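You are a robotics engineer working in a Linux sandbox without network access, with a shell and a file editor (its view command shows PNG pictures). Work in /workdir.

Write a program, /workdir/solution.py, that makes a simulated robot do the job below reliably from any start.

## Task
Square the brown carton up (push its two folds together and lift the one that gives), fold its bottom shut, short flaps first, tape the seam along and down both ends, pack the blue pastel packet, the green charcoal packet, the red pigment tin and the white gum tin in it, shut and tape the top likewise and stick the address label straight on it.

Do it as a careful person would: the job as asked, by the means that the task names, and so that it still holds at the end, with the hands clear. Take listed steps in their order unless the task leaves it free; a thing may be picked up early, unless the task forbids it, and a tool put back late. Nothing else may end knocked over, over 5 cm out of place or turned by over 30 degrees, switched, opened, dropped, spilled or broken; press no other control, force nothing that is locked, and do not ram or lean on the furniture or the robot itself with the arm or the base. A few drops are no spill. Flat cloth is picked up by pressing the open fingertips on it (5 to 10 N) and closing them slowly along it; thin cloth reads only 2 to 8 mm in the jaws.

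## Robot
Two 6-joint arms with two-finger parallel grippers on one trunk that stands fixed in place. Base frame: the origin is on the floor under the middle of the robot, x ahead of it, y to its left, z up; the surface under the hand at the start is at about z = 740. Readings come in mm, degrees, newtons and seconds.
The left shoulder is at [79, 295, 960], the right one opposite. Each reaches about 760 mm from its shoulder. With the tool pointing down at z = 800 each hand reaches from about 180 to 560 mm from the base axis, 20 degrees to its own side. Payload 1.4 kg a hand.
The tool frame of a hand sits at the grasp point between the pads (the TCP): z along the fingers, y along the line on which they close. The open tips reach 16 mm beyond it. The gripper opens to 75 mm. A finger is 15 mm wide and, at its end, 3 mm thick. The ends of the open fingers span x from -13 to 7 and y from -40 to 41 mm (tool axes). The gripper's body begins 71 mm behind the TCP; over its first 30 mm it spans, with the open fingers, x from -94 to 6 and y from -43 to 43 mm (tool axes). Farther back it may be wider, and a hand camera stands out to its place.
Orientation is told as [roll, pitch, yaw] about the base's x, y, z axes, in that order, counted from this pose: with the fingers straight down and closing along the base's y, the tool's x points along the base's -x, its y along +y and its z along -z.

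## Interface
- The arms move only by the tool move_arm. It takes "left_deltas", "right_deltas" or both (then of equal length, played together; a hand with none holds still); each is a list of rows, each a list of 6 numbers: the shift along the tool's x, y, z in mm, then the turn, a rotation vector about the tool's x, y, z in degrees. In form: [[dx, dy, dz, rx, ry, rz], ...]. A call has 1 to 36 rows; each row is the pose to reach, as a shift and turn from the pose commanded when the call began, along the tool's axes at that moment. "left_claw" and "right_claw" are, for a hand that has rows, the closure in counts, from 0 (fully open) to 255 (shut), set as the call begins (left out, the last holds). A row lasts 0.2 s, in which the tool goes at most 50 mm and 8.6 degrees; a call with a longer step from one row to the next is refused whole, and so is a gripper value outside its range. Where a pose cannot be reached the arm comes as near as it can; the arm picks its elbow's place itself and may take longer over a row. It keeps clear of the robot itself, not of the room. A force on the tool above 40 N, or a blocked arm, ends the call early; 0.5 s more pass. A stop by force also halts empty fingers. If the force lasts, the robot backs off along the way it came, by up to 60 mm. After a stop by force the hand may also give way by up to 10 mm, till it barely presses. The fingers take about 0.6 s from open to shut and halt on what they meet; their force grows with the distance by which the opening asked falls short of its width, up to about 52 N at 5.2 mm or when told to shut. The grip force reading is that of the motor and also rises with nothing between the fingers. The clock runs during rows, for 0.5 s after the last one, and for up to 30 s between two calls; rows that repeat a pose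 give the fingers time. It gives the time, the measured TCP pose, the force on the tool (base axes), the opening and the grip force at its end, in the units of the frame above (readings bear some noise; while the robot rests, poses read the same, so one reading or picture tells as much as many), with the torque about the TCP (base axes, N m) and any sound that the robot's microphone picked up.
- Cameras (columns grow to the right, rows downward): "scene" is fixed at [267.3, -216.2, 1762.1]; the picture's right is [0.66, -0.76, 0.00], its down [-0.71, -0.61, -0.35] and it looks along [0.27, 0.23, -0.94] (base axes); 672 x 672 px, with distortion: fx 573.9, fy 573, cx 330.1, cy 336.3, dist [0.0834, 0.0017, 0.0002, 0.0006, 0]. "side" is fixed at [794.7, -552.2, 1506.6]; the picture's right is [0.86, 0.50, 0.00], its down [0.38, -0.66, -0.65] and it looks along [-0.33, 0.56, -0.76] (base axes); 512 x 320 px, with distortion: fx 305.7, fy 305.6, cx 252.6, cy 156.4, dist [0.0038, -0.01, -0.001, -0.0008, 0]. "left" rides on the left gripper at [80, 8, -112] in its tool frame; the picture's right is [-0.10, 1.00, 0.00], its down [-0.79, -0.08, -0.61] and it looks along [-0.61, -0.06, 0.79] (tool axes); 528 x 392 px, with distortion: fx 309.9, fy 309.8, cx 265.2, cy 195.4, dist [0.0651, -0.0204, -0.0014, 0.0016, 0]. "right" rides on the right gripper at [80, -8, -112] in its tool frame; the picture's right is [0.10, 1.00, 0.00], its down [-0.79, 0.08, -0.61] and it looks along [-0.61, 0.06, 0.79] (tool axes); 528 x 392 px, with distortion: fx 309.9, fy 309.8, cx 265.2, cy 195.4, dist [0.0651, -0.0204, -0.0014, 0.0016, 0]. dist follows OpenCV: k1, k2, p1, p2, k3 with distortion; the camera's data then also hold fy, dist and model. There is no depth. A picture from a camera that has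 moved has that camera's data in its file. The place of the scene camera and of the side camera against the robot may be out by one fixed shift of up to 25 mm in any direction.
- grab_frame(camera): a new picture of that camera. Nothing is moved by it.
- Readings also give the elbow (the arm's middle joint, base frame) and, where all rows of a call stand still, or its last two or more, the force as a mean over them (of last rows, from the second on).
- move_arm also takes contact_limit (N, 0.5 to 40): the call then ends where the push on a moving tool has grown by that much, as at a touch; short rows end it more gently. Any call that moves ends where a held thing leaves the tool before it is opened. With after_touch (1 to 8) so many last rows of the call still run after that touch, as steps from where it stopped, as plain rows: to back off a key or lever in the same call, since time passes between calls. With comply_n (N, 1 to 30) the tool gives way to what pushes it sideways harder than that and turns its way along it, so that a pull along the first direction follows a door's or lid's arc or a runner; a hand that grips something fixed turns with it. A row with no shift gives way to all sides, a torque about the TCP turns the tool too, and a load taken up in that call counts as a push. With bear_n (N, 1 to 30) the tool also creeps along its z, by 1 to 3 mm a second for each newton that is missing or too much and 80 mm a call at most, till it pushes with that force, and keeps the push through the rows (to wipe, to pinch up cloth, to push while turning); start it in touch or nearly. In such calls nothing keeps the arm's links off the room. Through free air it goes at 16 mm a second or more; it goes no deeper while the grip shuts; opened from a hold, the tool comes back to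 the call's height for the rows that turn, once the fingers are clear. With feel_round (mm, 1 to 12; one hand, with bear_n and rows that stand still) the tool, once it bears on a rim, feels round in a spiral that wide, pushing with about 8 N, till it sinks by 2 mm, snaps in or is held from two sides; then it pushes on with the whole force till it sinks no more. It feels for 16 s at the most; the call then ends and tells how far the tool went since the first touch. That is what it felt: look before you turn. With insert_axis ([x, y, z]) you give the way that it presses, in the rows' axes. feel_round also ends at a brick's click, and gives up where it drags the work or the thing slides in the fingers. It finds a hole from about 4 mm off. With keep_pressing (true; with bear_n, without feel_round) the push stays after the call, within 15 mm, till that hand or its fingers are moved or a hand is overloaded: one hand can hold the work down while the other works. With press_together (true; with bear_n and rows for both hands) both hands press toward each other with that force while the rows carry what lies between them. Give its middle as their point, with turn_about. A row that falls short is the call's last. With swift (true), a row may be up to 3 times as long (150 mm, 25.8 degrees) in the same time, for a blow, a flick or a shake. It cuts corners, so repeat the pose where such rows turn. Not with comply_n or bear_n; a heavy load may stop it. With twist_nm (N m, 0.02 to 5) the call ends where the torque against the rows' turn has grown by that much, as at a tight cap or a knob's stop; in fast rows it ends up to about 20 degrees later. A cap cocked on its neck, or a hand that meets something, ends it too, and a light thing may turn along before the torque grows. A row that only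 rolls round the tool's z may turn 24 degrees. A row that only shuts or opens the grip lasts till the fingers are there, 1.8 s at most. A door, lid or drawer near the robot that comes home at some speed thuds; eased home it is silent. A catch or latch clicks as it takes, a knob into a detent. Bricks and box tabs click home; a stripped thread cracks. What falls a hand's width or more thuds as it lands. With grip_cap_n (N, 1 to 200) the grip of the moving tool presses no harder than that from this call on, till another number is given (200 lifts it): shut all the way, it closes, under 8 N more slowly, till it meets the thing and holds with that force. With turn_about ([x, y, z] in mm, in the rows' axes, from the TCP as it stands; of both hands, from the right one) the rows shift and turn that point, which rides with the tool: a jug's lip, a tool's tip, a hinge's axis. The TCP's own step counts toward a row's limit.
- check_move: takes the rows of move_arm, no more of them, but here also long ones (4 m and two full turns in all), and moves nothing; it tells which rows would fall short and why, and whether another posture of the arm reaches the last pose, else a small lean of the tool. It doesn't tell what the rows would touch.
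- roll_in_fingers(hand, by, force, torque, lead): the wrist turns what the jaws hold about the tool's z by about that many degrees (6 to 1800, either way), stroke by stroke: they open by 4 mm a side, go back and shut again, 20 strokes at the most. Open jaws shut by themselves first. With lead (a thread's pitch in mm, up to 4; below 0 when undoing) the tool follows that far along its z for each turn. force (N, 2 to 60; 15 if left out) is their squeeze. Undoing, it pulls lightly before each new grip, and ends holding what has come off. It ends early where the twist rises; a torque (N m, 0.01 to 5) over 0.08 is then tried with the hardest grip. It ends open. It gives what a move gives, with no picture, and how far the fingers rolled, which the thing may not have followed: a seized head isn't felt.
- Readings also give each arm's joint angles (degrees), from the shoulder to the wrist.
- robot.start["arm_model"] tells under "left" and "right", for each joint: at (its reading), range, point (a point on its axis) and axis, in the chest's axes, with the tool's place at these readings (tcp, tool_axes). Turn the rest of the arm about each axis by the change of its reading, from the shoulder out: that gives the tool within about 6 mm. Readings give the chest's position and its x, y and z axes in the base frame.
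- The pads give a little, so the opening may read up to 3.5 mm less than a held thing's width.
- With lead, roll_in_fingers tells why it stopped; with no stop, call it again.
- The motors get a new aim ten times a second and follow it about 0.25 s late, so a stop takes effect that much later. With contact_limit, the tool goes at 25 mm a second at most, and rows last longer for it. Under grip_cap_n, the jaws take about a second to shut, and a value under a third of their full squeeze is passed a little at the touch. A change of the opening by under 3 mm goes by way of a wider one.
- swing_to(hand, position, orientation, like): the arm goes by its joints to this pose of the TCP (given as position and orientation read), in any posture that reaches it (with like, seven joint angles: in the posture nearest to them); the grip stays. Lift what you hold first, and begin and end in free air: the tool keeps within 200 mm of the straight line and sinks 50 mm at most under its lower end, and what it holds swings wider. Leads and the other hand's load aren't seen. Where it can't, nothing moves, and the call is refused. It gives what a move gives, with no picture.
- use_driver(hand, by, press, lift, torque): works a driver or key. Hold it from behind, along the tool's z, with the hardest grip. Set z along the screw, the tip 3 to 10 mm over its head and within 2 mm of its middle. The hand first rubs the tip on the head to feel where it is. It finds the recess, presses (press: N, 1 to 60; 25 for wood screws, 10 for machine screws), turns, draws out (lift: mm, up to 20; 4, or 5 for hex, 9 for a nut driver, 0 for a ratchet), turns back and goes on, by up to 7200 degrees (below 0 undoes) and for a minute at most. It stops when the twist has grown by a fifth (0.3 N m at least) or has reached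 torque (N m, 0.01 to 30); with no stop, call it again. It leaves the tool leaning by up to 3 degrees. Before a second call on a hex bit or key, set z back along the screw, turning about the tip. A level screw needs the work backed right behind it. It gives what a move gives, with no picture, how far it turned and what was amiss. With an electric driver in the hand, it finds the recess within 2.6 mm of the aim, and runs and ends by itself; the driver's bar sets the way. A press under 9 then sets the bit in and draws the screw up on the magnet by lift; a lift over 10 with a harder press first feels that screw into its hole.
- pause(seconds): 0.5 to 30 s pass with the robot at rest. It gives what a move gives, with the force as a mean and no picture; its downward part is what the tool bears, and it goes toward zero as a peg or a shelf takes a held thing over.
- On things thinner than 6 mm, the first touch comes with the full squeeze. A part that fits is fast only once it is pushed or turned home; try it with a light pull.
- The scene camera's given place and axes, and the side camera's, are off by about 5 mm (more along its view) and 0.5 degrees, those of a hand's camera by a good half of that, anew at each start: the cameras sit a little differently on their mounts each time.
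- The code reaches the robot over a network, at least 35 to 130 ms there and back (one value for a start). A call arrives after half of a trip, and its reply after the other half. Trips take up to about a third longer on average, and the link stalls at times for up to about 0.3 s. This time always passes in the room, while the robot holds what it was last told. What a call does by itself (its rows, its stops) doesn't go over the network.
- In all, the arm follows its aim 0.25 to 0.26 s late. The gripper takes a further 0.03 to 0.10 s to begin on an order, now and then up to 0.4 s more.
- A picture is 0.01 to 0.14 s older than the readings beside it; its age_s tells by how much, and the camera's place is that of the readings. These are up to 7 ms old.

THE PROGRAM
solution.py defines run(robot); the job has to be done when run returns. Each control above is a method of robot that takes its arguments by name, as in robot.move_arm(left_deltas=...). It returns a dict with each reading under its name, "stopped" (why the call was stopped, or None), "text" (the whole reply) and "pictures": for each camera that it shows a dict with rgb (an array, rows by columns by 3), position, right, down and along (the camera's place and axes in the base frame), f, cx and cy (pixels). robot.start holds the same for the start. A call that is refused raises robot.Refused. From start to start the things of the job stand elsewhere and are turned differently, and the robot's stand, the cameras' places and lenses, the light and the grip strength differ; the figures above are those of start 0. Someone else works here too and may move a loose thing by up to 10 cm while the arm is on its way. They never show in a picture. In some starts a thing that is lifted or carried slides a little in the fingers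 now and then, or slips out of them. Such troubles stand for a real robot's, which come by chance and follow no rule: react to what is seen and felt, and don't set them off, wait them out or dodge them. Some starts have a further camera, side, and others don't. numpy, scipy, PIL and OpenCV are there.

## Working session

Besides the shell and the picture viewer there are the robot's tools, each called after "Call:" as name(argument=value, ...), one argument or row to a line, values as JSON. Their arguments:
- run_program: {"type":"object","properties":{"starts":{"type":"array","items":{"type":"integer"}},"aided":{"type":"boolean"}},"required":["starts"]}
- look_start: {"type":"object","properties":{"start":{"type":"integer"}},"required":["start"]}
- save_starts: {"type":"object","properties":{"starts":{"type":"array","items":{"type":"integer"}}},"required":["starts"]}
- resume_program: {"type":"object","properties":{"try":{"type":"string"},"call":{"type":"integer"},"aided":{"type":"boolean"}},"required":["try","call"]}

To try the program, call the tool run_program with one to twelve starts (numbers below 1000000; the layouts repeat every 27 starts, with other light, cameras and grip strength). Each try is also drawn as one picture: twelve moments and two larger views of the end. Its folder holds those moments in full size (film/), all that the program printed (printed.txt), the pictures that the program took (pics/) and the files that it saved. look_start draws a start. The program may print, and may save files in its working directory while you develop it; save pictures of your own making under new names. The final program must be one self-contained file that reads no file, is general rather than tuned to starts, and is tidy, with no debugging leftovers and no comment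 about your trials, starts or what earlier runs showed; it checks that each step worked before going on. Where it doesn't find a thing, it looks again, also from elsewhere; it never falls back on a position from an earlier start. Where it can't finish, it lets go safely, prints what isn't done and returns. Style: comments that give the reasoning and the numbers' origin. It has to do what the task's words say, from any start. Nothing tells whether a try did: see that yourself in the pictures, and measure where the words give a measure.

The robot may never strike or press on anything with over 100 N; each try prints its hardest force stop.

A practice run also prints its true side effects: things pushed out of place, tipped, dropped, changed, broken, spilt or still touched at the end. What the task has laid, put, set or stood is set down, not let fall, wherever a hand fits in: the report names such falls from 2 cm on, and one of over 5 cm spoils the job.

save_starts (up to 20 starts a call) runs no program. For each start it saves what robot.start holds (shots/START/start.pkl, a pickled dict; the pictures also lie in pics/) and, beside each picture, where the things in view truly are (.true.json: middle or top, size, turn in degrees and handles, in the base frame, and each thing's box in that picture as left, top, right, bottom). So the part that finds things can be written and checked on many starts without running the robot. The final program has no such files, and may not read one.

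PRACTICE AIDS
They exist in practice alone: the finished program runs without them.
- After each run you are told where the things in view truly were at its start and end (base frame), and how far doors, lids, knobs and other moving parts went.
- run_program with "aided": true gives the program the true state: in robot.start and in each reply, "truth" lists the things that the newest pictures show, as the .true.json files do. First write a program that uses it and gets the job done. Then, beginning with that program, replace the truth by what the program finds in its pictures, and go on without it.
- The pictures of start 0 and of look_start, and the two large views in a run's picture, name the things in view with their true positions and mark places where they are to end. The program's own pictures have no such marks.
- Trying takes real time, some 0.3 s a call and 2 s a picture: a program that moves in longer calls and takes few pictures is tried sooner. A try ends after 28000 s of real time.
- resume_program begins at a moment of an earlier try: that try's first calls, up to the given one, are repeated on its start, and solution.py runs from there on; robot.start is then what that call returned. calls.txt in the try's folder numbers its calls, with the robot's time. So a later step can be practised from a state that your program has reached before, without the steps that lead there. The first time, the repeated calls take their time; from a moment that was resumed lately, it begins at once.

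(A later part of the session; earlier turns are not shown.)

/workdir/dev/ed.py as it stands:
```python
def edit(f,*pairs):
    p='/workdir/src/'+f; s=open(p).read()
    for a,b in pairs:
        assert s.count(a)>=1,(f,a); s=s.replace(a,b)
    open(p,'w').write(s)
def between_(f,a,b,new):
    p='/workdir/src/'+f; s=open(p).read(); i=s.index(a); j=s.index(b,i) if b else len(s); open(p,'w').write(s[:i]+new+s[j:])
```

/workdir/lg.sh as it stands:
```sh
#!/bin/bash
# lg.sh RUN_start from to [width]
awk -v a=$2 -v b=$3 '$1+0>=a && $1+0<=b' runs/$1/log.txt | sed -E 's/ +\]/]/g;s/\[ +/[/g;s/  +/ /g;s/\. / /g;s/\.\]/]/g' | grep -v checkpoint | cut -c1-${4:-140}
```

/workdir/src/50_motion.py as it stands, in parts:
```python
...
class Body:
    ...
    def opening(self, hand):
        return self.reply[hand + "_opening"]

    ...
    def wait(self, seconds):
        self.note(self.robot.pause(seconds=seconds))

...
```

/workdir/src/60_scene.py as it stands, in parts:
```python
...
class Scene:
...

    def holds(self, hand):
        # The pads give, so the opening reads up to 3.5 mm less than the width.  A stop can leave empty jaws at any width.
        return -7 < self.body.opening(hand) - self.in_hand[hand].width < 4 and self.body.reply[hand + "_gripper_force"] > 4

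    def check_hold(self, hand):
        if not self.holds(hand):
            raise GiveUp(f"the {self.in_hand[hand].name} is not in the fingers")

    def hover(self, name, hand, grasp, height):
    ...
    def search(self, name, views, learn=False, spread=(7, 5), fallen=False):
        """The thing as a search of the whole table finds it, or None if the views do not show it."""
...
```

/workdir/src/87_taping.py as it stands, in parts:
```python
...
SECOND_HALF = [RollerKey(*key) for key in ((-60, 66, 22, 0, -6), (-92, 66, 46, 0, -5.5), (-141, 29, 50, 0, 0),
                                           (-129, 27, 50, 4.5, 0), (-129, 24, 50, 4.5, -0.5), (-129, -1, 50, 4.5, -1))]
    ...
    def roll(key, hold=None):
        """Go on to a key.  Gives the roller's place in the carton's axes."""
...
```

```bash
cd /workdir; for s in 68 69 74 77 78 79; do echo == $s; grep -aE ' ! |STOP' runs/089_start$s/log.txt | cut -c1-170; done; for s in $(seq 68 79); do tail -1 runs/089_start$s/log.txt | cut -c1-120; done; python dev/t31.py 089 | cut -c1-150; cat src/87_taping.py
```

```text
== 68
243.1 STOP None [('right hand out of reach, approached as far as the arm can', "row 1 (row 1: the arm can't take that pose from this posture; short by 0.0 mm and 4.0 degr
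975.9 ! take_gun the gun is not in the fingers
975.9 ! tape_seam the gun is not in the fingers
== 69
398.5 STOP stopped in row 10 (left hand): the arm was blocked; the commanded pose is now the measured one [] [array([  42.,   20.,    0.,   63.,   30.,   80., -110.]), ar
461.2 ! tape_seam the roller did not come down the end wall
== 74
173.4 STOP stopped in row 4 (left hand): the force on the tool passed its limit at 40 N (the readings are from after the stop); the commanded pose is now the measured one
173.4 ! press_open a move was stopped: stopped in row 4 (left hand): the force on the tool passed its limit at 40 N (the readings are from after the stop); the commanded 
== 77
706.5 STOP stopped in row 3 (left hand): the held thing left the tool; the commanded pose is now the measured one [] [array([ -7.,  21.,   0., 119.,  39.,  89.,  -7.]), a
== 78
129.3 ! shift_good the red tin was no longer in its place
== 79
142.5 ! shift_good the red tin was no longer in its place
803.6 STOP stopped in row 15 (left hand): the held thing left the tool; the commanded pose is now the measured one [] [array([ 3., 26.,  0., 83., 58., 88., 17.]), array([
1348.7 ('label', '-2,-32,53', 'yaw', 90, 'tilt', 0, [845.0, 845.0], 0)
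1538.3 ('label', '0,-34,53', 'yaw', -90, 'tilt', 0, [845.0, 845.0], 0)
1300.8 ('label', '-2,-37,53', 'yaw', 90, 'tilt', 0, [845.0, 845.0], 0)
1411.7 ('label', '-2,-36,53', 'yaw', -90, 'tilt', 0, [845.0, 845.0], 0)
1461.1 ('label', '-3,-43,53', 'yaw', 88, 'tilt', 0, [845.0, 845.0], 0)
1421.2 ('label', '-6,-34,54', 'yaw', -88, 'tilt', 1, [845.0, 847.0], 0)
1510.6 ('label', '3,-35,53', 'yaw', -90, 'tilt', 1, [844.0, 845.0], 0)
1398.3 ('label', '-1,-45,53', 'yaw', 88, 'tilt', 0, [845.0, 845.0], 0)
1403.1 ('label', '-5,-35,53', 'yaw', 90, 'tilt', 0, [845.0, 845.0], 0)
1411.2 ('label', '3,-39,53', 'yaw', -89, 'tilt', 0, [845.0, 845.0], 0)
1443.6 ('label', '-3,-35,53', 'yaw', -90, 'tilt', 0, [845.0, 845.0], 0)
1408.7 ('label', '-2,-33,53', 'yaw', -90, 'tilt', 0, [845.0, 845.0], 0)
short bottom 12 median [4.  4.  5.  5.  6.  6.  9.5 8.5 6. ] 90% [ 5.  5.  7.  7.  8.  9. 13. 11.  8.]
85.9:3 86.2:0 86.8:2 87.2:0 87.9:3 88.1:4 88.5:2 88.8:3 88.8:2 89.0:2 89.2:1 89.4:1
short top 12 median [ 3.5  5.5  5.   5.   8.   6.  11.5  8.   6. ] 90% [ 5.  8.  7.  7.  9.  9. 13. 11. 16.]
long bottom 12 median [3.  7.  7.5 7.5 5.  5.5 8.  8.  0. ] 90% [ 5.  9.  9.  9.  8.  9. 10. 10.  0.]
long top 12 median [ 3.   6.   8.5  7.   8.5 10.   7.5  7.5  0. ] 90% [ 5.  9. 11. 11. 12. 12. 10. 10.  0.]


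# ---------------------------------------------------------------- taping

NOSE_DOWN = np.array([-Z, X, -Y]).T
# The roller's way round the carton: its place along the seam and over the carton's middle, the lean of the gun's
# handle toward the left end, and its push along the seam and up.  It has a radius of 12 mm and lays the tape where it
# presses with over 3 N.  The arm is too soft to follow an edge, so each push fades out toward a place just round it.
RollerKey = namedtuple("RollerKey", "along height lean push lift")
FIRST_HALF = [RollerKey(*key) for key in ((160, 10, -20, 0, 0), (141, 3, -20, 0, 0), (135.5, 2, -20, -5, 0),
                                          (135.5, 42, -15, -5, 0), (109, 70, -10, 0, 0), (94, 66, -8, 0, -6.5),
                                          (-20, 66, 0, 0, -6.5))]
# At the left end the gun leans far over, and the wrist gives by some 7 mm under the push.
SECOND_HALF = [RollerKey(*key) for key in ((-60, 66, 22, 0, -6), (-92, 66, 46, 0, -5.5), (-141, 29, 50, 0, 0),
                                           (-129, 27, 50, 4.5, 0), (-129, 24, 50, 4.5, -0.5), (-129, -1, 50, 4.5, -1))]
# Tipped back up, the gun brings its blade on to the tape.
CUT, CLEAR = RollerKey(-129, 0, 28, 3, 0), RollerKey(-160, 10, 42, 0, 0)
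# Where the left fingertips hold the flaps down: astride the seam, and then on the far flap alone.
ON_SEAM, HOLDING_PUSH, SIDE_PUSH = vec(-80, 0, HEIGHT / 2 + BOARD), 15, vec(-3, 0, -16)


def roller_goal(pose, key, grasp):
    """The right hand's goal for a key of the roller's way, with the carton at a pose."""
    place, axes = chained(pose, (vec(key.along, 0, key.height), about(1, -key.lean) @ NOSE_DOWN @ grasp[1]))
    return Goal(place, axes, pose[1] @ vec(key.push, 0, key.lift))


def seam_holds(pose):
    return [chained(pose, (ON_SEAM, about(1, -lean) @ DOWN)) for lean in (36, 30, 42, 24, 50)]


def choose_taping_spot(scene, lower):
    """Where the right hand can lead the gun along the whole seam while the left one holds the carton."""
    x, y, yaw = grid(np.arange(370, 540, 10.0), np.arange(-170, 20, 15.0), np.arange(-50, -25, 4.0))
    spots, arms = on_table(x, y, yaw), scene.body.arms
    poses, others = standing(spots, 90, lower, (90, 90)).pose, scene.parts("carton", "gun", *GOODS)
    gunner, room = holding_gun(copy(arms["right"]), TAPING_GRASP), Room(others, Room.CLOSE_GUARD)
    rolling = np.min([ease(gunner, *roller_goal(poses, key, TAPING_GRASP)[:2], room, HANDLE)
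                      for key in (*FIRST_HALF[::2], *SECOND_HALF[1::4], CUT, CLEAR)], 0)
    holding = np.max([ease(arms["left"], *hold, Room(others), 75) for hold in seam_holds(poses)], 0)
    outline = carried(spots, FOOTPRINT)
    spare = np.minimum(free_plan([corners_of(part) for part in others])(outline).min(-1) - 30,
                       outline[..., 0].min(-1) - scene.edges[0] + 30)
    # Near the middle, both hands also reach the long flaps and the end walls well.
    liking = -((x - 420) / 130) ** 2 - ((y + 70) / 80) ** 2 - ((yaw + 40) / 22) ** 2
    k = best_of(2 * rolling + holding + np.minimum(spare, 0) / 8 + liking, "tape the carton")
    return spots[0][k], spots[1][k]


def side_holds(scene, grasp):
    """Goals at which the shut left fingertips press on the far flap, clear of the gun's further way.

    The best comes first; each further one leaves more room between the right hand and the left arm.
    """
    left, right, pose = *scene.body.arms.values(), scene.things["carton"].pose
    postures = np.array([right.joints(*roller_goal(pose, key, grasp)[:2])[0] for key in (FIRST_HALF[-1], *SECOND_HALF, CUT)])
    gunners, wrists = [right.balls(q) for q in postures], right.chain(postures)
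    (axes, liking), alongs = cone(-Z, 76, 4000), np.arange(-90, 40, 30)
    places = carried(pose, vec(*[(along, 65, ON_SEAM[2]) for along in alongs]))
    # Held down near its middle, the carton is the least apt to turn.
    scores = np.array([ease(left, place, axes, scene.room(), touching=True) + liking / 2 - abs(along) / 150
                       for place, along in zip(places, alongs)])
    elbow_room = np.zeros(scores.shape)
    for place, score, room in zip(places, scores, elbow_room):
        able = np.isfinite(score)
        q, raised = (left.joints(place + up * Z, axes[able])[0] for up in (0, 25))
        down = left.balls(q, 0)
        gaps = np.min([ball_gap(left.balls(raised, 0), gunners[0]), *[ball_gap(down, gunner) for gunner in gunners]], 0)
        room[able] = cdist(left.chain(q).points[:, 2], wrists.place + wrists.axes @ vec(-44, 0, -81)).min(1)
        # The robot keeps a hand some 170 mm from the other arm's elbow.
        score[able] += np.where(gaps > 8, np.minimum(gaps / 12, 3) + np.minimum(room[able] - 200, 0) / 20, -np.inf)
    while np.isfinite(scores).any():
        i, k = best_of(scores, "hold the carton beside the gun")
        yield Goal(places[i], axes[k], pose[1] @ SIDE_PUSH)
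        scores[elbow_room < elbow_room[i, k] + 10] = -np.inf


def tape_seam(scene):
    """Run tape up the right end, along the seam and down the left end, and cut it."""
    body, arm = scene.body, scene.body.arms["right"]
    fetch_gun(scene)

    def roller(*keys):
        return [roller_goal(scene.things["carton"].pose, key, grasp) for key in keys]

    def roll(key, hold=None):
        """Go on to a key.  Gives the roller's place in the carton's axes."""
        goals = {"right": roller(key)[0]}
        if hold:
            # The left hand takes up much of the roller's push, which the table's friction alone would barely hold.
            goals["left"] = hold._replace(force=hold.force - goals["right"].force * vec(0.6, 0.6, 0.5))
        body.move(goals, step=8, rows=4)
        scene.check_hold("right")
        carton = scene.things["carton"]
        place = carried(inverse(carton.pose), body.pose("right")[0])[0]
        # Well below the top edge, the roller feels where an end wall really is.
        inward = np.sign(key.push) * (place[2] < 45)
        further = max(0, (place[0] - key.along) * inward - 3) * inward
        scene.things["carton"] = carton.changed(np.r_[further * carton.axes[:, 0], np.zeros(12)])
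        return place

    def check_on_seam(place):
        # A gun that gives in the fingers makes the roller seem lower than it is.
        if abs(place[1]) > 20 or not -22 < place[2] - FIRST_HALF[-1].height < 14:
            raise GiveUp("the roller is not on the seam")

    def let_go(hold):
        body.move({"left": [Goal(hold.place + 5 * Z), Goal(hold.place + 40 * Z)]}, rows=2)

    grasp = TAPING_GRASP
    body.travel({"right": roller(RollerKey(170, 105, -2, 0, 0))[0]}, scene.room())
    scene.check_hold("right")
    grasp = true_grasp(scene)
    scene.in_hand["right"] = scene.in_hand["right"]._replace(grasp=grasp)
    holding_gun(arm, grasp)
    if norm(pose_step(TAPING_GRASP, grasp)[3:]) > 10:
        raise GiveUp("the gun has turned in the fingers")
    carton = see_carton(scene, hands=("left", "left"))

    holds = seam_holds(carton.pose)
    hold = Goal(*holds[best_of([ease(body.arms["left"], place[None], axes[None], scene.room("carton"), 75)[0]
                                for place, axes in holds], "hold the seam")[0]], -HOLDING_PUSH * Z)
    body.travel({"left": Goal(hold.place + 80 * Z, hold.axes)}, scene.room(), {"left": 75})
    body.settle("left")
    scene.carton_doubts = [carton, folded(carton, LONG, 90)]
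    body.move({"left": [Goal(hold.place + 42 * Z), Goal(hold.place + 20 * Z, None, -5 * Z), hold]}, rows=3)
    scene.things["carton"] = scene.carton_doubts[-1]

    body.move({"right": roller(RollerKey(175, 60, -15, 0, 0), FIRST_HALF[0])}, step=15)
    body.heard.clear()
    for key in FIRST_HALF[1:]:
        place = roll(key, hold)
        if key.lift:
            check_on_seam(place)

    # While the roller keeps the flaps down, the left hand looks at the carton again and gets out of the gun's way.
    let_go(hold)
    carton = see_carton(scene, 8, 0, 0, ("left",))
    scene.carton_doubts = [carton]
    check_on_seam(carried(inverse(carton.pose), body.pose("right")[0])[0])
    body.grip("left", 0)
    for hold in side_holds(scene, grasp):
        body.travel({"left": Goal(hold.place + 25 * Z, hold.axes)}, scene.room())
        body.move({"left": [Goal(hold.place + 4 * Z), hold]}, rows=3)
        if body.allowed("right", roller(*SECOND_HALF, CUT, CLEAR)):
            break
        let_go(hold)
    else:
        hold = None
        scene.step_aside("left")
    for key in SECOND_HALF[:-1]:
        roll(key)
    # The tape rips as it comes off the roll, and snaps as it parts.  On the last stretch it is far enough down to do so.
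    broken = "snap" in body.heard
    if roll(SECOND_HALF[-1])[2] > 25:
        raise GiveUp("the roller did not come down the end wall")
    for lean in (CUT.lean, CUT.lean - 10, CUT.lean - 20):
        if body.heard[-1:] != ["snap"]:
            roll(CUT._replace(lean=lean))
    roll(CLEAR)
    if hold:
        let_go(hold)
    put_gun_back(scene)
    if broken:
        raise GiveUp("the tape broke on the way")


def tape_shows(scene, hand):
    """Whether tape lies along that hand's half of the seam and down its end: it is more orange than the board beside it."""
    carton, s, views = scene.things["carton"], SIDE[hand], []
    points = vec(*[(s * along, 0, HEIGHT / 2 + BOARD) for along in range(5, 116, 10)],
                 *[(s * (LENGTH / 2 + BOARD), 0, HEIGHT / 2 - down) for down in range(6, 27, 4)])
    on_top, (taped, bare) = np.arange(len(points)) < 12, np.zeros((2, len(points)), bool)
    # Aimed low and a little into the end wall, the camera has to come round to face it.
    aims = carried(carton.pose, points - np.outer(~on_top, vec(8 * s, 0, 30)))
    scene.step_aside(other(hand))
    for _ in range(5):
        views.append(view := scene.look(hand, aims[~taped], distances=(220, 360), unlike=views))
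        found, camera = scene.eyes.fit(carton, [view], sliding(carton, 4, 2)), scene.eyes.camera(view)
        pixels, depth = view.project(camera, carried(found.pose, points[:, None] + np.outer(np.arange(-54, 55, 9), Y)))
        warm = np.where(view.shows(pixels, depth), tones(view.sample(view.image, pixels)[..., :3])[1], np.nan)
        # The tape is 48 mm wide, so it covers the seam well with its middle up to 18 mm to either side.
        stands_out = np.array([warm[:, k - 1:k + 2].min(1) - (warm[:, k - 4] + warm[:, k + 4]) / 2 for k in range(4, 9)])
        facing = unit(carried(inverse(found.pose), camera[0])[0] - points[-1])[0] * s
        # Its redness stands out by about 0.5 in the light, and by much less on a wall in the shade.
        taped |= (stands_out > np.where(on_top, 0.2, 0.06)).any(0) & (on_top | (facing > 0.15))
        bare = (bare | on_top | np.isfinite(stands_out).all(0) & (facing > 0.3)) & ~taped
        if min(taped[on_top].mean(), taped[~on_top].mean()) > 0.8:
            break
    return bare[on_top].mean() < 0.2 and bare[~on_top].mean() < 0.6
```

```bash
cd /workdir; F='s/ q3 [0-9]+//g'; awk '$1>385&&$1<475' runs/089_start69/moves.txt | sed -E "$F" | cut -c1-200; ./lg.sh 089_start69 380 500 190 | grep -av agree | cut -c1-230
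```

```text
386.5 take_gun<fetch_gun R 673,-498,792 e 0,2,9 F -2,0,2 ft 1,0,-6 o 22 g 57 lag 55;
388.2 fetch_gun<tape_seam R 676,-500,850 e 2,0,11 F -2,0,2 ft 2,0,-6 o 22 g 57 lag 50;
395.3 travel<tape_seam R 563,-175,970 e -9,0,-12 F -1,-1,0 ft -1,0,-2 o 22 g 57 lag 17;
398.5 travel<look L 514,-80,1179 e 0,0,0 F 1,-1,0 ft -1,0,-1 o 0 g 13 lag 0;
401.8 travel<look L 426,-88,1193 e 1,-8,-10 F -2,2,1 ft 2,-3,3 o 0 g 14 lag 4;
404.9 travel<look L 383,93,1092 e 1,2,0 F -1,0,-1 ft 2,-2,3 o 0 g 14 lag 9;
407.1 travel<look L 490,165,996 e 1,4,-1 F 2,-1,0 ft 0,-1,2 o 0 g 13 lag 8;
410.6 travel<tape_seam L 386,-8,1007 e -1,5,-4 F 2,-1,-4 ft -1,1,0 o 75 g 0 lag 12;
411.9 settle<tape_seam L 387,-17,1012 e 0,-5,2 F -2,1,4 ft 0,0,-1 o 75 g 0 lag 24;
413.0 settle<tape_seam L 388,-11,1011 e 1,1,0 F -1,2,1 ft 4,-3,2 o 75 g 0 lag 11;
414.0 settle<tape_seam L 386,-9,1010 e 0,3,0 F 0,1,1 ft 4,-3,2 o 75 g 0 lag 9;
416.5 tape_seam<tape_shut L 384,-6,928 e -2,6,-2 F 3,-3,-18 ft 0,-1,17 o 74 g 0 lag 94;
418.5 tape_seam<tape_shut R 580,-168,885 e 11,0,-2 F -1,-1,1 ft 1,1,-2 o 22 g 57 lag 11;
420.2 roll<tape_seam R 570,-156,886 e 15,0,6 F 0,1,-1 ft 8,-2,-4 o 22 g 57 lag 47; L 384,-6,928 e -2,6,-2 F 3,-3,-18 ft 0,-1,17 o 74 g 0 lag 94;
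421.8 roll<tape_seam R 552,-139,889 e 2,14,10 F -3,4,-2 ft 11,-3,-4 o 22 g 57 lag 46; L 386,-7,929 e -1,6,-2 F 5,-4,-18 ft -1,2,16 o 74 g 0 lag 79;
423.9 roll<tape_seam R 547,-144,922 e 0,5,4 F -2,4,-4 ft 3,-4,-7 o 22 g 58 lag 53; L 386,-7,929 e -1,6,-2 F 5,-4,-18 ft -2,2,17 o 74 g 0 lag 79;
425.7 roll<tape_seam R 535,-134,954 e 9,-2,7 F 1,2,-5 ft 6,-1,-1 o 22 g 57 lag 32; L 384,-7,928 e -3,6,-3 F 3,-2,-18 ft -1,1,18 o 74 g 0 lag 93;
427.4 roll<tape_seam R 528,-131,935 e 13,-8,-8 F 2,3,-9 ft 6,-1,2 o 22 g 57 lag 9; L 385,-7,929 e -1,5,-1 F 3,-2,-14 ft 1,0,13 o 75 g 0 lag 74;
431.2 roll<tape_seam R 441,-58,932 e 12,-10,-10 F 0,1,-7 ft 4,1,3 o 22 g 57 lag 19; L 385,-7,929 e -1,5,-1 F 3,-2,-14 ft 1,0,14 o 75 g 0 lag 74;
433.2 let_go<tape_seam L 392,-11,976 e 6,1,5 F -2,2,3 ft 0,-1,-2 o 75 g 0 lag 13;
439.0 travel<look L 400,150,967 e 0,0,-1 F 0,2,3 ft -5,-3,1 o 75 g 0 lag 8;
444.1 grip<tape_seam L 403,150,968 e 4,0,0 F -1,1,2 ft -4,-3,1 o 0 g 11 lag 5;
448.4 travel<tape_seam L 488,-18,954 e 3,-2,-2 F 0,0,-1 ft -8,2,-2 o 0 g 11 lag 9;
450.3 tape_seam<tape_shut L 480,-10,921 e -5,5,-9 F 0,-1,-17 ft 0,-1,14 o 0 g 10 lag 94;
452.1 roll<tape_seam R 402,-28,931 e 5,-2,-12 F -8,-5,3 ft 3,3,2 o 22 g 57 lag 9;
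453.9 roll<tape_seam R 381,-8,931 e 8,-3,-11 F -8,-2,-1 ft 1,1,2 o 22 g 56 lag 6;
456.3 roll<tape_seam R 364,18,933 e 28,-9,27 F -7,-1,-3 ft 1,0,1 o 22 g 57 lag 14;
458.0 roll<tape_seam R 385,-8,934 e 40,-27,31 F -4,-1,-3 ft 0,4,-3 o 22 g 57 lag 23;
459.6 roll<tape_seam R 386,-11,932 e 41,-30,32 F -4,-1,-4 ft -1,0,2 o 22 g 57 lag 3;
461.2 roll<tape_seam R 391,-26,932 e 47,-44,57 F -8,-1,-7 ft 1,0,6 o 22 g 57 lag 18;
462.8 draw_back<recover L 475,-11,927 e -4,-1,6 F 0,-1,-3 ft -5,2,2 o 0 g 10 lag 24; R 404,-33,936 e 13,-8,3 F -4,0,-1 ft -2,1,-1 o 22 g 56 lag 21;
464.5 grip<draw_back L 476,-13,932 e -4,-3,11 F 0,-1,-4 ft -6,1,2 o 15 g 0 lag 29;
466.9 draw_back<recover L 453,-6,1047 e -6,0,4 F 1,-2,0 ft 8,-1,2 o 15 g 0 lag 15; R 409,-63,1004 e 11,-10,3 F -6,0,0 ft 1,4,-3 o 22 g 57 lag 34;
469.2 draw_back<recover R 407,-107,1060 e 8,-13,0 F -9,0,1 ft 1,3,-3 o 22 g 57 lag 29;
398.5 STOP stopped in row 10 (left hand): the arm was blocked; the commanded pose is now the measured one [] [array([42., 20., 0., 63., 30., 80., -110]), array([-3., 25., 0., 68., 14., 40., 
401.8 fit 2 share 0.56 [602.7 -201.2 1158.9] -154.7 moved [0 0 0] [4 0.4 1.8 1.2 2.1 0.6]
407.1 fit 2 share 0.63 [447.6 -64.2 876.5] -40.6 moved [2.4 -1.4 0] [87.6 0 0 0 0 50.7 97.7 52.2 102.4]
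420.2 R 570,-156,886 e 15,0,6 F 0,1,-1 L 384,-6,928 e -2,6,-2 F 3,-3,-18 | c 449,-71,876 hd -42 up 0,-100,0 bbf=89 fbf=90.4 lbf=97.8 lw=87.7 rbf=99.9
421.8 R 552,-139,889 e 2,14,10 F -3,4,-2 L 386,-7,929 e -1,6,-2 F 5,-4,-18 | c 449,-71,876 hd -42 up 0,-100,0 bbf=89 fbf=90.4 lbf=97.8 lw=87.7 rbf=99.9
423.9 R 547,-144,922 e 0,5,4 F -2,4,-4 L 386,-7,929 e -1,6,-2 F 5,-4,-18 | c 449,-71,876 hd -42 up 0,-100,0 bbf=89 fbf=90.4 lbf=97.8 lw=87.7 rbf=99.9
425.7 R 535,-134,954 e 9,-2,7 F 1,2,-5 L 384,-7,928 e -3,6,-3 F 3,-2,-18 | c 449,-71,876 hd -42 up 0,-100,0 bbf=89.2 fbf=90.4 lbf=97.8 lw=87.7 rbf=99.9
427.4 heard rip
427.4 R 528,-131,935 e 13,-8,-8 F 2,3,-9 L 385,-7,929 e -1,5,-1 F 3,-2,-14 | c 449,-71,876 hd -42 up 0,-100,0 bbf=90 fbf=90.5 lbf=97.8 lw=87.7 rbf=99.9
431.2 heard rip, rip, rip
431.2 R 441,-58,932 e 12,-10,-10 F 0,1,-7 L 385,-7,929 e -1,5,-1 F 3,-2,-14 | c 449,-71,876 hd -42 up 0,-100,0 bbf=90 fbf=90.5 lbf=97.8 lw=87.7 rbf=99.9
439.0 fit 1 share 0.52 [442.7 -65 876.5] -40.4 moved [-1.3 -3.8 0] [87.6 0 0 0 0 90 97.7 90 102.4]
439.0 fit 1 share 0.48 [443.5 -65.9 876.5] -40.4 moved [-4.1 -1.7 0] [87.6 0 0 0 0 50.7 97.7 52.2 102.4]
439.0 fit 1 share 0.51 [443.6 -65.4 876.5] -40.5 moved [-4 -1.1 0] [87.6 0 0 0 0 90 97.7 90 102.4]
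450.3 allowed True [20 57 47 63 40 50]
452.1 heard rip
452.1 R 402,-28,931 e 5,-2,-12 F -8,-5,3 | c 449,-71,876 hd -42 up 0,-100,0 bbf=90.1 fbf=90.4 lbf=97.8 lw=87.7 rbf=99.8 rw=87.7
453.9 heard rip
453.9 R 381,-8,931 e 8,-3,-11 F -8,-2,-1 | c 449,-71,876 hd -42 up 0,-100,0 bbf=90.1 fbf=90.4 lbf=97.8 lw=87.7 rbf=99.8 rw=87.7
456.3 heard rip
456.3 R 364,18,933 e 28,-9,27 F -7,-1,-3 | c 449,-71,876 hd -42 up 0,-100,0 bbf=90.1 fbf=90.4 lbf=97.8 lw=87.7 rbf=99.8 rw=87.7
458.0 R 385,-8,934 e 40,-27,31 F -4,-1,-3 | c 449,-71,876 hd -42 up 0,-100,0 bbf=90.1 fbf=90.4 lbf=97.8 lw=87.7 rbf=99.8 rw=87.7
459.6 R 386,-11,932 e 41,-30,32 F -4,-1,-4 | c 449,-71,876 hd -42 up 0,-100,0 bbf=90.2 fbf=90.4 lbf=97.8 lw=87.7 rbf=99.8 rw=87.7
461.2 heard rip
461.2 R 391,-26,932 e 47,-44,57 F -8,-1,-7 | c 449,-71,876 hd -42 up 0,-100,0 bbf=90.2 fbf=90.4 lbf=97.8 lw=87.7 rbf=99.8 rw=87.7
461.2 ! tape_seam the roller did not come down the end wall
461.2 > recover
466.9 heard snap
479.5 > put_gun
490.9 fit 1 share 0.71 [673.1 -498.8 769] 36.3 moved [-0.3 1.2 0] 
490.9 > find_carton
```

```bash
cd /workdir; F='s/ q3 [0-9]+//g'; awk '$1>955&&$1<1000' runs/089_start68/moves.txt | sed -E "$F" | cut -c1-200; ./lg.sh 089_start68 950 1010 190 | grep -av agree | cut -c1-200; awk '$1>155&&$1<178' runs/089_start74/moves.txt | sed -E "$F" | cut -c1-200
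```

```text
956.0 withdraw<crease L 532,-6,919 e 1,-2,-2 F -1,2,2 ft -9,1,-1 o 0 g 39 lag 7; R 428,-124,923 e 0,1,2 F -4,-3,3 ft 5,2,0 o 0 g 40 lag 9;
958.5 travel<look L 482,124,992 e 1,0,2 F 1,1,0 ft 4,-2,2 o 0 g 39 lag 10;
961.0 travel<look R 360,-129,1058 e 3,1,0 F -1,1,-1 ft -5,0,-4 o 0 g 39 lag 5;
966.7 travel<take_gun R 429,-614,819 e -4,-1,-1 F 1,-1,-4 ft 0,0,2 o 62 g 0 lag 17;
967.8 take_gun<fetch_gun R 429,-614,793 e -3,1,-2 F 1,-1,-3 ft 1,0,1 o 62 g 0 lag 16;
968.7 settle<take_gun R 434,-616,796 e 2,-1,0 F -1,0,3 ft 4,-4,-1 o 62 g 0 lag 14;
969.7 settle<take_gun R 431,-615,795 e -1,0,-1 F -2,0,1 ft 4,-4,-1 o 62 g 0 lag 12;
970.7 settle<take_gun R 434,-615,799 e 2,0,3 F -2,0,5 ft 0,1,-2 o 62 g 0 lag 21;
972.4 take_gun<fetch_gun R 432,-613,750 e 0,2,0 F 1,-1,-2 ft 1,0,2 o 62 g 0 lag 13;
974.4 grip<take_gun R 434,-615,750 e 1,0,0 F 0,0,-1 ft 0,2,4 o 22 g 51 lag 14;
975.9 take_gun<fetch_gun R 629,-573,802 e 9,-2,19 F -2,0,0 ft 0,0,-3 o 24 g 0 lag 39;
976.9 draw_back<recover L 488,126,996 e 3,1,3 F -1,2,4 ft 0,0,-2 o 0 g 39 lag 24; R 446,-617,783 e 3,-1,7 F -1,-1,4 ft 0,2,-3 o 22 g 50 lag 22;
978.3 grip<draw_back L 489,128,997 e 5,2,4 F -2,1,4 ft 0,0,-1 o 15 g 0 lag 23;
979.6 grip<draw_back R 446,-618,784 e 3,-2,8 F -1,-1,4 ft -1,1,-1 o 37 g 0 lag 22;
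981.8 draw_back<recover L 462,142,1092 e 6,2,8 F -1,1,1 ft 2,-2,2 o 15 g 0 lag 3; R 455,-627,897 e 4,-1,2 F -1,0,2 ft 3,-3,1 o 37 g 0 lag 11;
983.3 grip<recover R 454,-626,896 e 3,0,1 F -1,0,2 ft 4,-4,1 o 75 g 0 lag 12;
988.3 travel<hunt L 279,557,1084 e -3,0,-1 F -2,-2,3 ft 1,0,-3 o 15 g 0 lag 12;
990.5 travel<look R 539,-379,988 e 1,2,-1 F 0,0,1 ft 4,-1,1 o 75 g 0 lag 7;
993.3 travel<take_gun R 435,-622,817 e -3,0,-4 F -1,1,4 ft -5,5,0 o 62 g 0 lag 3;
994.4 hover<take_gun R 437,-622,822 e 0,0,2 F -1,0,1 ft -4,5,0 o 62 g 0 lag 7;
995.5 take_gun<fetch_gun R 433,-617,794 e -3,4,-2 F 1,-1,-2 ft 2,-1,2 o 62 g 0 lag 13;
996.5 settle<take_gun R 439,-624,797 e 3,-2,2 F 0,0,1 ft 0,-1,-3 o 62 g 0 lag 26;
997.7 settle<take_gun R 435,-621,792 e -1,0,-3 F -1,1,0 ft 0,2,2 o 62 g 0 lag 15;
998.6 settle<take_gun R 438,-623,801 e 2,-2,5 F 0,0,0 ft 0,0,-3 o 62 g 0 lag 17;
961.0 fit 2 share 0.70 [482.5 -61.7 794] -42.8 moved [3.1 2.8 0] [92.4 90 90 90 90 67.4 96.8 52.3 97.2]
961.0 fit 2 share 0.63 [482.1 -63.2 794] -42.7 moved [2.7 1.3 0] [92.3 90 90 90 90 8.6 96.8 51.5 97.7]
961.0 fit 2 share 0.60 [480.6 -61.5 794] -42.8 moved [1.3 3 0] [92.6 90 90 90 90 62 95.1 22.9 93.8]
961.0 fit 2 share 0.59 [480.6 -63.1 794] -42.7 moved [1.2 1.3 0] [92.4 90 90 90 90 43.9 95 8.1 97.6]
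961.0 fold the long top flaps | c 481,-58,792 hd -42 up 0,100,0 btf=52.7 fbf=90 ftf=52.8 lbf=89.7 ltf=97.2 lw=87.7 rtf=98.3
961.0 > tape_seam
961.0 > take_gun
966.7 fit 1 share 0.73 [620.2 -571 769] 23.2 moved [-0.6 -3 0] 
975.9 ! take_gun the gun is not in the fingers
975.9 ! tape_seam the gun is not in the fingers
975.9 > recover
990.5 fit 1 share 0.80 [627.5 -583.3 769] 21.7 moved [-6.5 16.7 0] 
990.5 > tape_seam
990.5 > take_gun
993.3 fit 1 share 0.71 [625.3 -578.6 769] 23.1 moved [-2.2 4.7 0] 
994.4 fit 1 share 0.71 [624.2 -577.8 769] 23.1 moved [-1.1 0.8 0] 
155.2 drag<lay_out L 464,-20,749 e 6,3,-2 F 1,-2,-10 ft 3,-2,5 o 0 g 0 lag 26; R 478,-251,759 e 11,2,6 F 0,1,-9 ft 2,-1,5 o 0 g 42 lag 17;
157.0 drag<lay_out L 472,-25,807 e 8,-5,8 F -1,1,1 ft -1,0,-1 o 0 g 0 lag 14; R 484,-249,812 e 7,3,3 F -1,1,5 ft 0,0,-1 o 0 g 42 lag 16;
158.7 grip<drag L 469,-22,807 e 4,-2,8 F 0,0,0 ft -1,0,-1 o 75 g 0 lag 14;
160.5 grip<drag R 480,-249,814 e 3,2,5 F 0,1,3 ft 0,0,-2 o 75 g 0 lag 15;
163.8 travel<press_open L 444,73,814 e 3,-4,1 F 0,2,1 ft 4,-1,-1 o 75 g 0 lag 13; R 468,-366,817 e -1,-2,4 F 1,-1,-1 ft 4,2,-1 o 75 g 0 lag 11;
166.2 press_open<square_up L 443,71,766 e 0,-2,3 F 1,-2,-2 ft 1,0,2 o 54 g 0 lag 14; R 466,-369,762 e -3,-2,-1 F 0,-2,-2 ft 0,1,1 o 0 g 44 lag 12;
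167.5 settle<press_open L 444,75,761 e 1,1,-2 F 0,-1,-1 ft 4,0,-2 o 33 g 0 lag 11; R 467,-366,760 e -2,2,-3 F 0,-1,-2 ft -5,0,1 o 0 g 45 lag 9;
169.1 settle<press_open L 439,71,763 e -4,-2,0 F -1,0,1 ft -4,2,1 o 8 g 0 lag 6; R 472,-368,767 e 3,-1,4 F 1,-1,2 ft 0,0,-2 o 0 g 44 lag 25;
170.2 settle<press_open L 447,76,762 e 4,2,-1 F 1,1,1 ft 1,-1,-3 o 0 g 0 lag 20; R 469,-366,763 e 0,1,0 F 0,-1,-5 ft 1,0,2 o 0 g 45 lag 14;
172.1 press_open<square_up L 443,79,741 e 0,5,-2 F 1,0,-3 ft -2,0,5 o 0 g 0 lag 23; R 469,-365,746 e 0,2,3 F 0,-1,-7 ft -1,1,7 o 0 g 46 lag 21;
173.4 press_open<square_up L 450,66,743 e 0,0,0 F 0,0,-1 ft 1,0,1 o 0 g 0 lag 0; R 469,-358,747 e 0,0,0 F 0,0,-1 ft 1,0,0 o 0 g 44 lag 0;
174.5 draw_back<recover L 449,66,742 e -1,0,-1 F 1,-1,-2 ft -1,0,3 o 0 g 0 lag 9; R 469,-358,747 e 0,1,0 F -1,1,-1 ft -4,-2,1 o 0 g 45 lag 10;
175.9 grip<draw_back L 449,62,746 e -1,-5,3 F 1,-1,-4 ft -2,1,4 o 15 g 0 lag 13;
177.4 grip<draw_back R 468,-368,750 e -1,-10,3 F 0,3,0 ft -3,-3,3 o 15 g 0 lag 19;
```

```bash
cd /workdir; cat > dev/t33.py <<'EOF'
import glob,re,sys,numpy as np
rows=[]
for d in sorted(sum([glob.glob('/workdir/runs/%s_start*'%a) for a in sys.argv[1:]],[])):
    if not glob.glob(d+'/moves.txt'): continue
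    M=open(d+'/moves.txt').read().split('\n'); seq=[]; prev=''
    for l in M+['0 x']:
        if ' roll<tape_seam' in l and ' L ' not in l: seq.append([int(x) for x in re.search(r' e (\S+)',l)[1].split(',')]); t=l.split()[0]
        elif seq:
            if len(seq)>=6: rows.append((d[-11:],t,np.array(seq[:6])))
            seq=[]
A=np.array([r[2] for r in rows]); print(len(A))
H=np.hypot(A[...,0],A[...,1])*np.sign(A[...,0]-A[...,1])
for name,V in(('back',H),('z',A[...,2])):
    print(name); print(np.percentile(V,[0,10,50,90,97,100],0).round())
for r,h in zip(rows,H):
    if r[2][2:,2].max()>14: print(r[0],r[1],h.round(),r[2][:,2])
EOF
python dev/t33.py 080 081 082 089
```

```text
75
back
[[-12.  -8. -11. -13. -11.  -9.]
 [-10.  -7.   0.  -3.  -5.  -2.]
 [ -7.  -2.   4.   4.   4.   3.]
 [  2.   7.   8.   8.   5.   5.]
 [  5.   9.  14.   8.   6.  10.]
 [  7.   9.  29.  48.  51.  64.]]
z
[[-15. -13.  -1.   1.  -1.  -1.]
 [-12. -11.   1.   3.   3.   2.]
 [ -9.  -7.   5.   5.   6.   4.]
 [ -5.  -2.  15.   9.   8.   6.]
 [ -0.   1.  23.  12.  10.   9.]
 [  2.   4.  31.  31.  32.  57.]]
081_start45 1104.9 [  5.   3.  16. -13. -11.  -9.] [-8 -7 31 12  9  4]
081_start50 522.3 [-2.  1. -9.  7.  6.  5.] [ 1  4 16  9  8  4]
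081_start50 1059.0 [ 2. -2.  9.  6.  6.  4.] [-5 -4 16 10  8  5]
081_start55 1050.5 [-3. -2. 11.  4.  4.  3.] [-2  1 21  5  4  2]
081_start55 1644.1 [5. 0. 9. 5. 5. 3.] [-7 -3 20  7  6  2]
082_start58 519.5 [4. 4. 8. 5. 5. 5.] [-7 -3 15  8  7  4]
089_start69 461.2 [ 5.  9. 29. 48. 51. 64.] [-12 -11  27  31  32  57]
089_start73 1123.8 [-3.  1.  8.  0. -5. -2.] [ 2  3 15  4  3  2]
089_start77 540.5 [-4. -6.  9. -8. -8. -5.] [ 0 -1 23 10  8  5]
```

```bash
cd /workdir; cat > /tmp/e4.py <<'EOF'
exec(open('/workdir/dev/ed.py').read())
edit('87_taping.py',('''    for key in SECOND_HALF[:-1]:
        roll(key)
''','''    for key in SECOND_HALF[:-1]:
        place = roll(key)
        # An arm that lags leaves the roller on the top edge; it is led further out till it drops.
        for further in (10, 20, 30) if key.push == key.lift == 0 else ():
            if place[2] > key.height + 19:
                place = roll(key._replace(along=key.along - further))
'''))
between_('60_scene.py','    def holds(self','    def check_hold','''    def holds(self, hand):
        # A grip can slacken for a moment and catch again.
        if self.body.reply[hand + "_gripper_force"] < 4:
            self.body.wait(1)
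        # The pads give, so the opening reads up to 3.5 mm less than the width.  A stop can leave empty jaws at any width.
        return -7 < self.body.opening(hand) - self.in_hand[hand].width < 4 and self.body.reply[hand + "_gripper_force"] > 4

''')
EOF
python /tmp/e4.py; cat src/00_head.py src/10_geometry.py src/20_arm.py src/30_shapes.py; cat build.py
```

```text
"""Make up, pack, tape and label a carton with two soft arms and their hand cameras."""
import re
from collections import namedtuple
from contextlib import suppress
from copy import copy
from itertools import product

import cv2
import numpy as np
from scipy.linalg import block_diag
from scipy.spatial.distance import cdist
from scipy.spatial.transform import Rotation


# ---------------------------------------------------------------- geometry
# Lengths are in mm, angles in degrees, forces in N.  A pose is (place, axes), the axes as columns.

X, Y, Z = np.eye(3)
ORIGIN = np.zeros(3)
TABLE = 740.0


def vec(*values):
    return np.array(values, float)


def norm(v):
    return np.linalg.norm(v, axis=-1)


def unit(v):
    v = np.asarray(v, float)
    return v / norm(v)[..., None]


def cs(angle):
    return np.cos(np.radians(angle)), np.sin(np.radians(angle))


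def wrap(angle, period=360):
    return (angle + period / 2) % period - period / 2


def from_rotvec(v):
    return Rotation.from_rotvec(v, degrees=True).as_matrix()


def to_rotvec(R):
    return Rotation.from_matrix(R).as_rotvec(degrees=True)


def turn(axis, angle):
    return from_rotvec(np.multiply.outer(angle, unit(axis)))


def about(k, angle):
    """Turn about base axis number k; the angle may be an array."""
    c, s = cs(angle)
    R = np.zeros(np.shape(angle) + (3, 3))
    i, j = (k + 1) % 3, (k + 2) % 3
    R[..., k, k], R[..., i, i], R[..., j, j], R[..., j, i], R[..., i, j] = 1, c, c, s, -s
    return R


def rz(angle):
    return about(2, angle)


def apply(R, v):
    return (R @ np.asarray(v, float)[..., None])[..., 0]


def transposed(R):
    return np.swapaxes(R, -1, -2)


def heading(v):
    return np.degrees(np.arctan2(v[1], v[0]))


def axes_from(z, x):
    """Axes with z as given and x as near to the given one as may be."""
    z = unit(z)
    y = unit(np.cross(z, x))
    return np.stack([np.cross(y, z), y, z], -1)


def pose_step(a, b):
    """Shift and rotation vector from pose a to pose b, in a's axes."""
    back = transposed(a[1])
    return np.concatenate([apply(back, b[0] - a[0]), to_rotvec(back @ b[1])], -1)


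def stepped(pose, step):
    return pose[0] + apply(pose[1], step[..., :3]), pose[1] @ from_rotvec(step[..., 3:])


def poses_between(a, b, n):
    return stepped(a, np.outer(np.linspace(0, 1, n), pose_step(a, b)))


def chained(a, b):
    return a[0] + apply(a[1], b[0]), a[1] @ b[1]


def inverse(pose):
    back = transposed(pose[1])
    return -apply(back, pose[0]), back


# ---------------------------------------------------------------- the arms

HANDS = ("left", "right")
SIDE = {"left": -1, "right": 1}
# The six joints that move (the third reading is a dummy), their ranges, and the link lengths
# from robot.start["arm_model"].  The ranges of the first two are cut to keep the elbow off the trunk,
# and that of the third to keep it from the straight, where the joints' friction reads as a great force.
JOINTS = [0, 1, 3, 4, 5, 6]
RANGE = np.array([[-75, 110], [-38, 118], [30, 175], [-88, 88], [2, 178], [-118, 118]], float)
UPPER_ARM, FOREARM, FOREARM_CRANK, WRIST = 264.0, 252.25, 13.76, 74.0
FLANGE = vec(44, 0, 166.3)
DOWN = np.diag([-1.0, 1.0, -1.0])

Chain = namedtuple("Chain", "place axes points hinges")


def shoulder(hand):
    return vec(60, -300 * SIDE[hand], 960)


def nominal_chain(hand, q):
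    """Tool pose, joint places and joint axes as the robot reckons them, for any array of postures."""
    s = SIDE[hand]
    q1, q2, q3, q4, q5, q6 = np.moveaxis(q, -1, 0)
    swing = rz(s * q1)
    out, across, up = np.moveaxis(swing, -1, 0)

    def link(length, angle):
        c, sn = cs(np.asarray(angle)[..., None])
        return length * (sn * out + c * up)

    p1 = shoulder(hand) + 0 * out
    p2 = p1 + 20 * out
    p3 = p2 + link(UPPER_ARM, q2)
    p4 = p3 + link(FOREARM, q2 + q3 - FOREARM_CRANK)
    p5 = p4 + link(WRIST, q2 + q3 + q4)
    wrist = swing @ about(1, q2 + q3 + q4)
    R = wrist @ about(0, s * (q5 - 90)) @ rz(s * q6)
    return Chain(p5 + R @ FLANGE, R, np.stack([p1, p2, p3, p4, p5, p5], -2),
                 np.stack([s * up, across, across, across, s * wrist[..., 0], s * R[..., 2]], -2))


def nominal_joints(hand, place, R):
    """Joint angles for a tool pose, and by how many mm the arm could stretch further."""
    s = SIDE[hand]
    w = place - R @ FLANGE - shoulder(hand)
    swing = np.degrees(np.arctan2(w[..., 1], w[..., 0]))
    Q = rz(-swing) @ R
    pitch = wrap(np.degrees(np.arctan2(Q[..., 0, 2], Q[..., 2, 2])) - 120) + 120
    r = np.hypot(w[..., 0], w[..., 1]) - 20 - WRIST * cs(pitch)[1]
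    z = w[..., 2] - WRIST * cs(pitch)[0]
    span = np.hypot(r, z)
    bend = np.arccos(np.clip((span ** 2 - UPPER_ARM ** 2 - FOREARM ** 2) / (2 * UPPER_ARM * FOREARM), -1, 1))
    q2 = np.degrees(np.arctan2(r, z) - np.arctan2(FOREARM * np.sin(bend), UPPER_ARM + FOREARM * np.cos(bend)))
    q3 = np.degrees(bend) + FOREARM_CRANK
    q5 = 90 + s * np.degrees(np.arcsin(np.clip(-Q[..., 1, 2], -1, 1)))
    q6 = s * np.degrees(np.arctan2(Q[..., 1, 0], Q[..., 1, 1]))
    return np.stack([s * swing, q2, q3, pitch - q2 - q3, q5, q6], -1), UPPER_ARM + FOREARM - span


def torques(chain, point, force):
    """Joint torques in N m from a force at a point."""
    return (np.cross(chain.hinges, point[..., None, :] - chain.points) * np.asarray(force)[..., None, :]).sum(-1) / 1000


def gravity_torques(chain, load):
    """Torques from the arm's own weight (rough link weights in N) and from a load (weight, place in the tool)."""
    P = chain.points
    total = torques(chain, chain.place + chain.axes @ vec(-35, 0, -100), -7 * Z)
    total += torques(chain, chain.place + chain.axes @ load[1], -load[0] * Z)
    for k, weight in ((4, 4.6), (3, 8.5), (2, 12.0)):
        total += torques(chain, (P[..., k - 1, :] + P[..., k, :]) / 2, -weight * Z) * (np.arange(6) < k)
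    return total


NO_LOAD, NOTHING = (0.0, ORIGIN), np.zeros((0, 4))
# Where the hand cameras are said to sit, in the tool's axes.
MOUNT = {"left": (vec(80, 7.8, -111.5), from_rotvec(vec(-28.47, -31.35, 91.73))),
         "right": (vec(80, -7.8, -111.5), from_rotvec(vec(-30.55, -27.72, 81.14)))}
# The true hand lies off the read one.  The errors that explain this, to about 1 mm and 0.2 degrees:
# six joint offsets, shift and tilt of the arm's foot, shift and tilt of the camera, and the
# bending of joints 2 to 5 in degrees per N m.  Their usual values and spreads:
ERRORS = vec(0, 0, 0, 0, 0, 0, 0, 0, -3, 0, -0.8, 0, 0, 0, 0, 0, 0, 0, 0.06, 0.1, 0.2, 0.5)
ERROR_SPREAD = vec(1, 1, 1.2, 2.7, 2.7, 2.7, 11, 4, 4, 0.4, 0.5, 0.2, 1.8, 1.8, 1.8, 0.35, 0.35, 0.35,
                   0.05, 0.12, 0.3, 0.4)


def hand_balls(opening):
    """Balls (x, y, z, radius in the tool's axes) that cover the gripper and its camera, fingertips first."""
    # For each distance from the tip: the radius, and the places along the finger's breadth.
    rows = ((4, 3, (-3, 4)), (14, 4, (-15, -6, 3)), (28, 5, (-29, -13, 2)), (43, 8, (-42, -21, -1)),
            (59, 11, (-68, -36, -4)))
    fingers = [(x, s * (opening / 2 + r - 1), 16 - t, r) for t, r, xs in rows for x in xs for s in (-1, 1)]
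    plate = [(x, y, -81, 20) for x in (-74, -44, -14) for y in (-23, 23)]
    corners = [(x, y, z, 7) for x in (-87, -1) for y in (-36, 36) for z in (-67, -94)]
    motor = [(-44, 0, z, 33) for z in (-125, -165)]
    camera = [(15, 0, -122, 12), (45, 0, -122, 12), (82, 0, -120, 25)]
    return vec(*fingers, *plate, *corners, *motor, *camera)


TIP_BALLS = 10
TIP = vec(0, 0, 16)


class Arm:
    """One arm: its true geometry as far as it is known, and what it holds."""

    def __init__(self, hand):
        self.hand = hand
        self.errors = ERRORS.copy()
        self.opening = 75.0
        self.empty()

    def empty(self):
        self.point = TIP            # the point in the tool's axes that goals refer to
        self.load = NO_LOAD
        self.held = NOTHING         # balls that cover what it holds

    def bending(self, q, errors, load):
        torque = gravity_torques(nominal_chain(self.hand, q), load)
        give = np.concatenate([0 * errors[..., :1], errors[..., 18:], 0 * errors[..., :1]], -1)
        # The last joints also have a little play, taken up on the side to which gravity pulls.
        return errors[..., :6] + give * torque + vec(0, 0, 0, 0.05, 0.1, 0.2) * np.tanh(torque / 0.05)

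    def chain(self, q, errors=None, load=None):
        """The true arm at the read joint angles q."""
        errors = self.errors if errors is None else errors
        c = nominal_chain(self.hand, q + self.bending(q, errors, load or self.load))
        tilt, foot = from_rotvec(errors[..., 9:12]), shoulder(self.hand)
        shift = foot + errors[..., 6:9] - tilt @ foot
        return Chain(apply(tilt, c.place) + shift, tilt @ c.axes,
                     c.points @ transposed(tilt) + shift[..., None, :], c.hinges @ transposed(tilt))

    def pose(self, q):
        c = self.chain(q)
        return c.place + c.axes @ self.point, c.axes

    def camera(self, q, errors=None, load=None):
        errors = self.errors if errors is None else errors
        return stepped(chained(self.chain(q, errors, load), MOUNT[self.hand]), errors[..., 12:18])

    def joints(self, place, R):
        """Read joint angles that truly give the pose, and their margin to the arm's limits in degrees."""
        back, foot = from_rotvec(self.errors[9:12]).T, shoulder(self.hand)
        place = (place - R @ self.point - foot - self.errors[6:9]) @ back.T + foot
        q, stretch = nominal_joints(self.hand, place, back @ R + 0 * place[..., None])
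        q = q - self.bending(q - self.errors[:6], self.errors, self.load)
        return q, np.minimum(np.minimum(q - RANGE[:, 0], RANGE[:, 1] - q).min(-1), stretch / 2)

    def balls(self, q, opening=None):
        """Centres and radii of balls that cover the hand, what it holds and the arm."""
        c = self.chain(q)
        own = np.vstack([hand_balls(self.opening if opening is None else opening), self.held])
        P = c.points
        # The root of the upper arm is left out: it sits on the bench and can reach nothing else.
        links = [P[..., k, :] + t * (P[..., k + 1, :] - P[..., k, :])
                 for k, ts in ((1, (0.6, 0.8, 1)), (2, np.arange(1, 7) / 6), (3, (1,))) for t in ts]
        centres = np.concatenate([c.place[..., None, :] + own[:, :3] @ transposed(c.axes), np.stack(links, -2)], -2)
        return centres, np.r_[own[:, 3], np.full(len(links), 42.0)]


# ---------------------------------------------------------------- shapes

class Prism:
    """A convex outline (anticlockwise) drawn out along z."""

    def __init__(self, outline, z0, z1):
        a = np.array(outline, float)
        n = len(a)
        side = unit(np.roll(a, -1, 0) - a)
        self.corners = np.vstack([np.c_[a, np.full(n, z0)], np.c_[a, np.full(n, z1)]])
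        self.normals = np.vstack([np.c_[side[:, 1], -side[:, 0], np.zeros(n)], -Z, Z])
        self.offsets = (self.normals @ self.corners.T).max(1)
        i = np.arange(n)
        j = (i + 1) % n
        # Each edge: its two corners and its two faces.
        self.edges = np.vstack([np.c_[i, j, i, np.full(n, n)], np.c_[i + n, j + n, i, np.full(n, n + 1)],
                                np.c_[j, j + n, i, j]])
        low, high = self.corners.min(0), self.corners.max(0)
        self.middle, self.half = (low + high) / 2, (high - low) / 2
        self.thin = self.half.min() < 3

    def hides(self, eye, points):
        """Which of the points (own axes) lie behind this body or in it, seen from the eye."""
        gap = self.offsets - 0.3 - self.normals @ eye
        rate = (points - eye) @ self.normals.T
        t = gap / np.where(np.abs(rate) < 1e-9, 1e-9, rate)
        return np.where(rate < 0, t, 0).max(1) < np.where(rate >= 0, t, 1).min(1).clip(max=1)


def block(x0, x1, y0, y1, z0, z1):
    return Prism([(x0, y0), (x1, y0), (x1, y1), (x0, y1)], z0, z1)


def drum(x, y, radius, z0, z1):
    c, s = cs(np.arange(0, 360, 15))
    return Prism(np.c_[x + radius * c, y + radius * s], z0, z1)


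# A part without a colour is only kept clear of, not looked for.
Part = namedtuple("Part", "shape pose colour")
"""build.py [dev/exp.py [TRY:STAGE ...]]  -> solution.py (with the dev harness if an experiment is named)"""
import sys,glob,base64,zlib,os
src=''.join(open(f).read() for f in sorted(glob.glob('/workdir/src/*.py')))
if len(sys.argv)>1:
    res={}
    for a in sys.argv[2:]:
        run,stage=a.split(':'); 
        for d in glob.glob(f'/workdir/runs/{run}*'):
            f=glob.glob(f'{d}/ck_{stage}_*.bin')
            if not f: print(d,'no checkpoint'); continue
            f=sorted(f,key=lambda s:float(s.split('_')[-1][:-4]))[-1]
            t=float(f.split('_')[-1][:-4]); calls=[l.split() for l in open(d+'/calls.txt') if l.split() and l.split()[0].isdigit()]
            c=[c for c in calls if abs(float(c[1])-t)<.11]
            print('resume',os.path.basename(d),'call',c[-1][0] if c else None,'t',t)
            res[t]=base64.b64encode(open(f,'rb').read()).decode()
    src+='\nRESUME=%r\n'%res+open('/workdir/dev/harness.py').read()+open(sys.argv[1]).read()
open('/workdir/solution.py','w').write(src)
```

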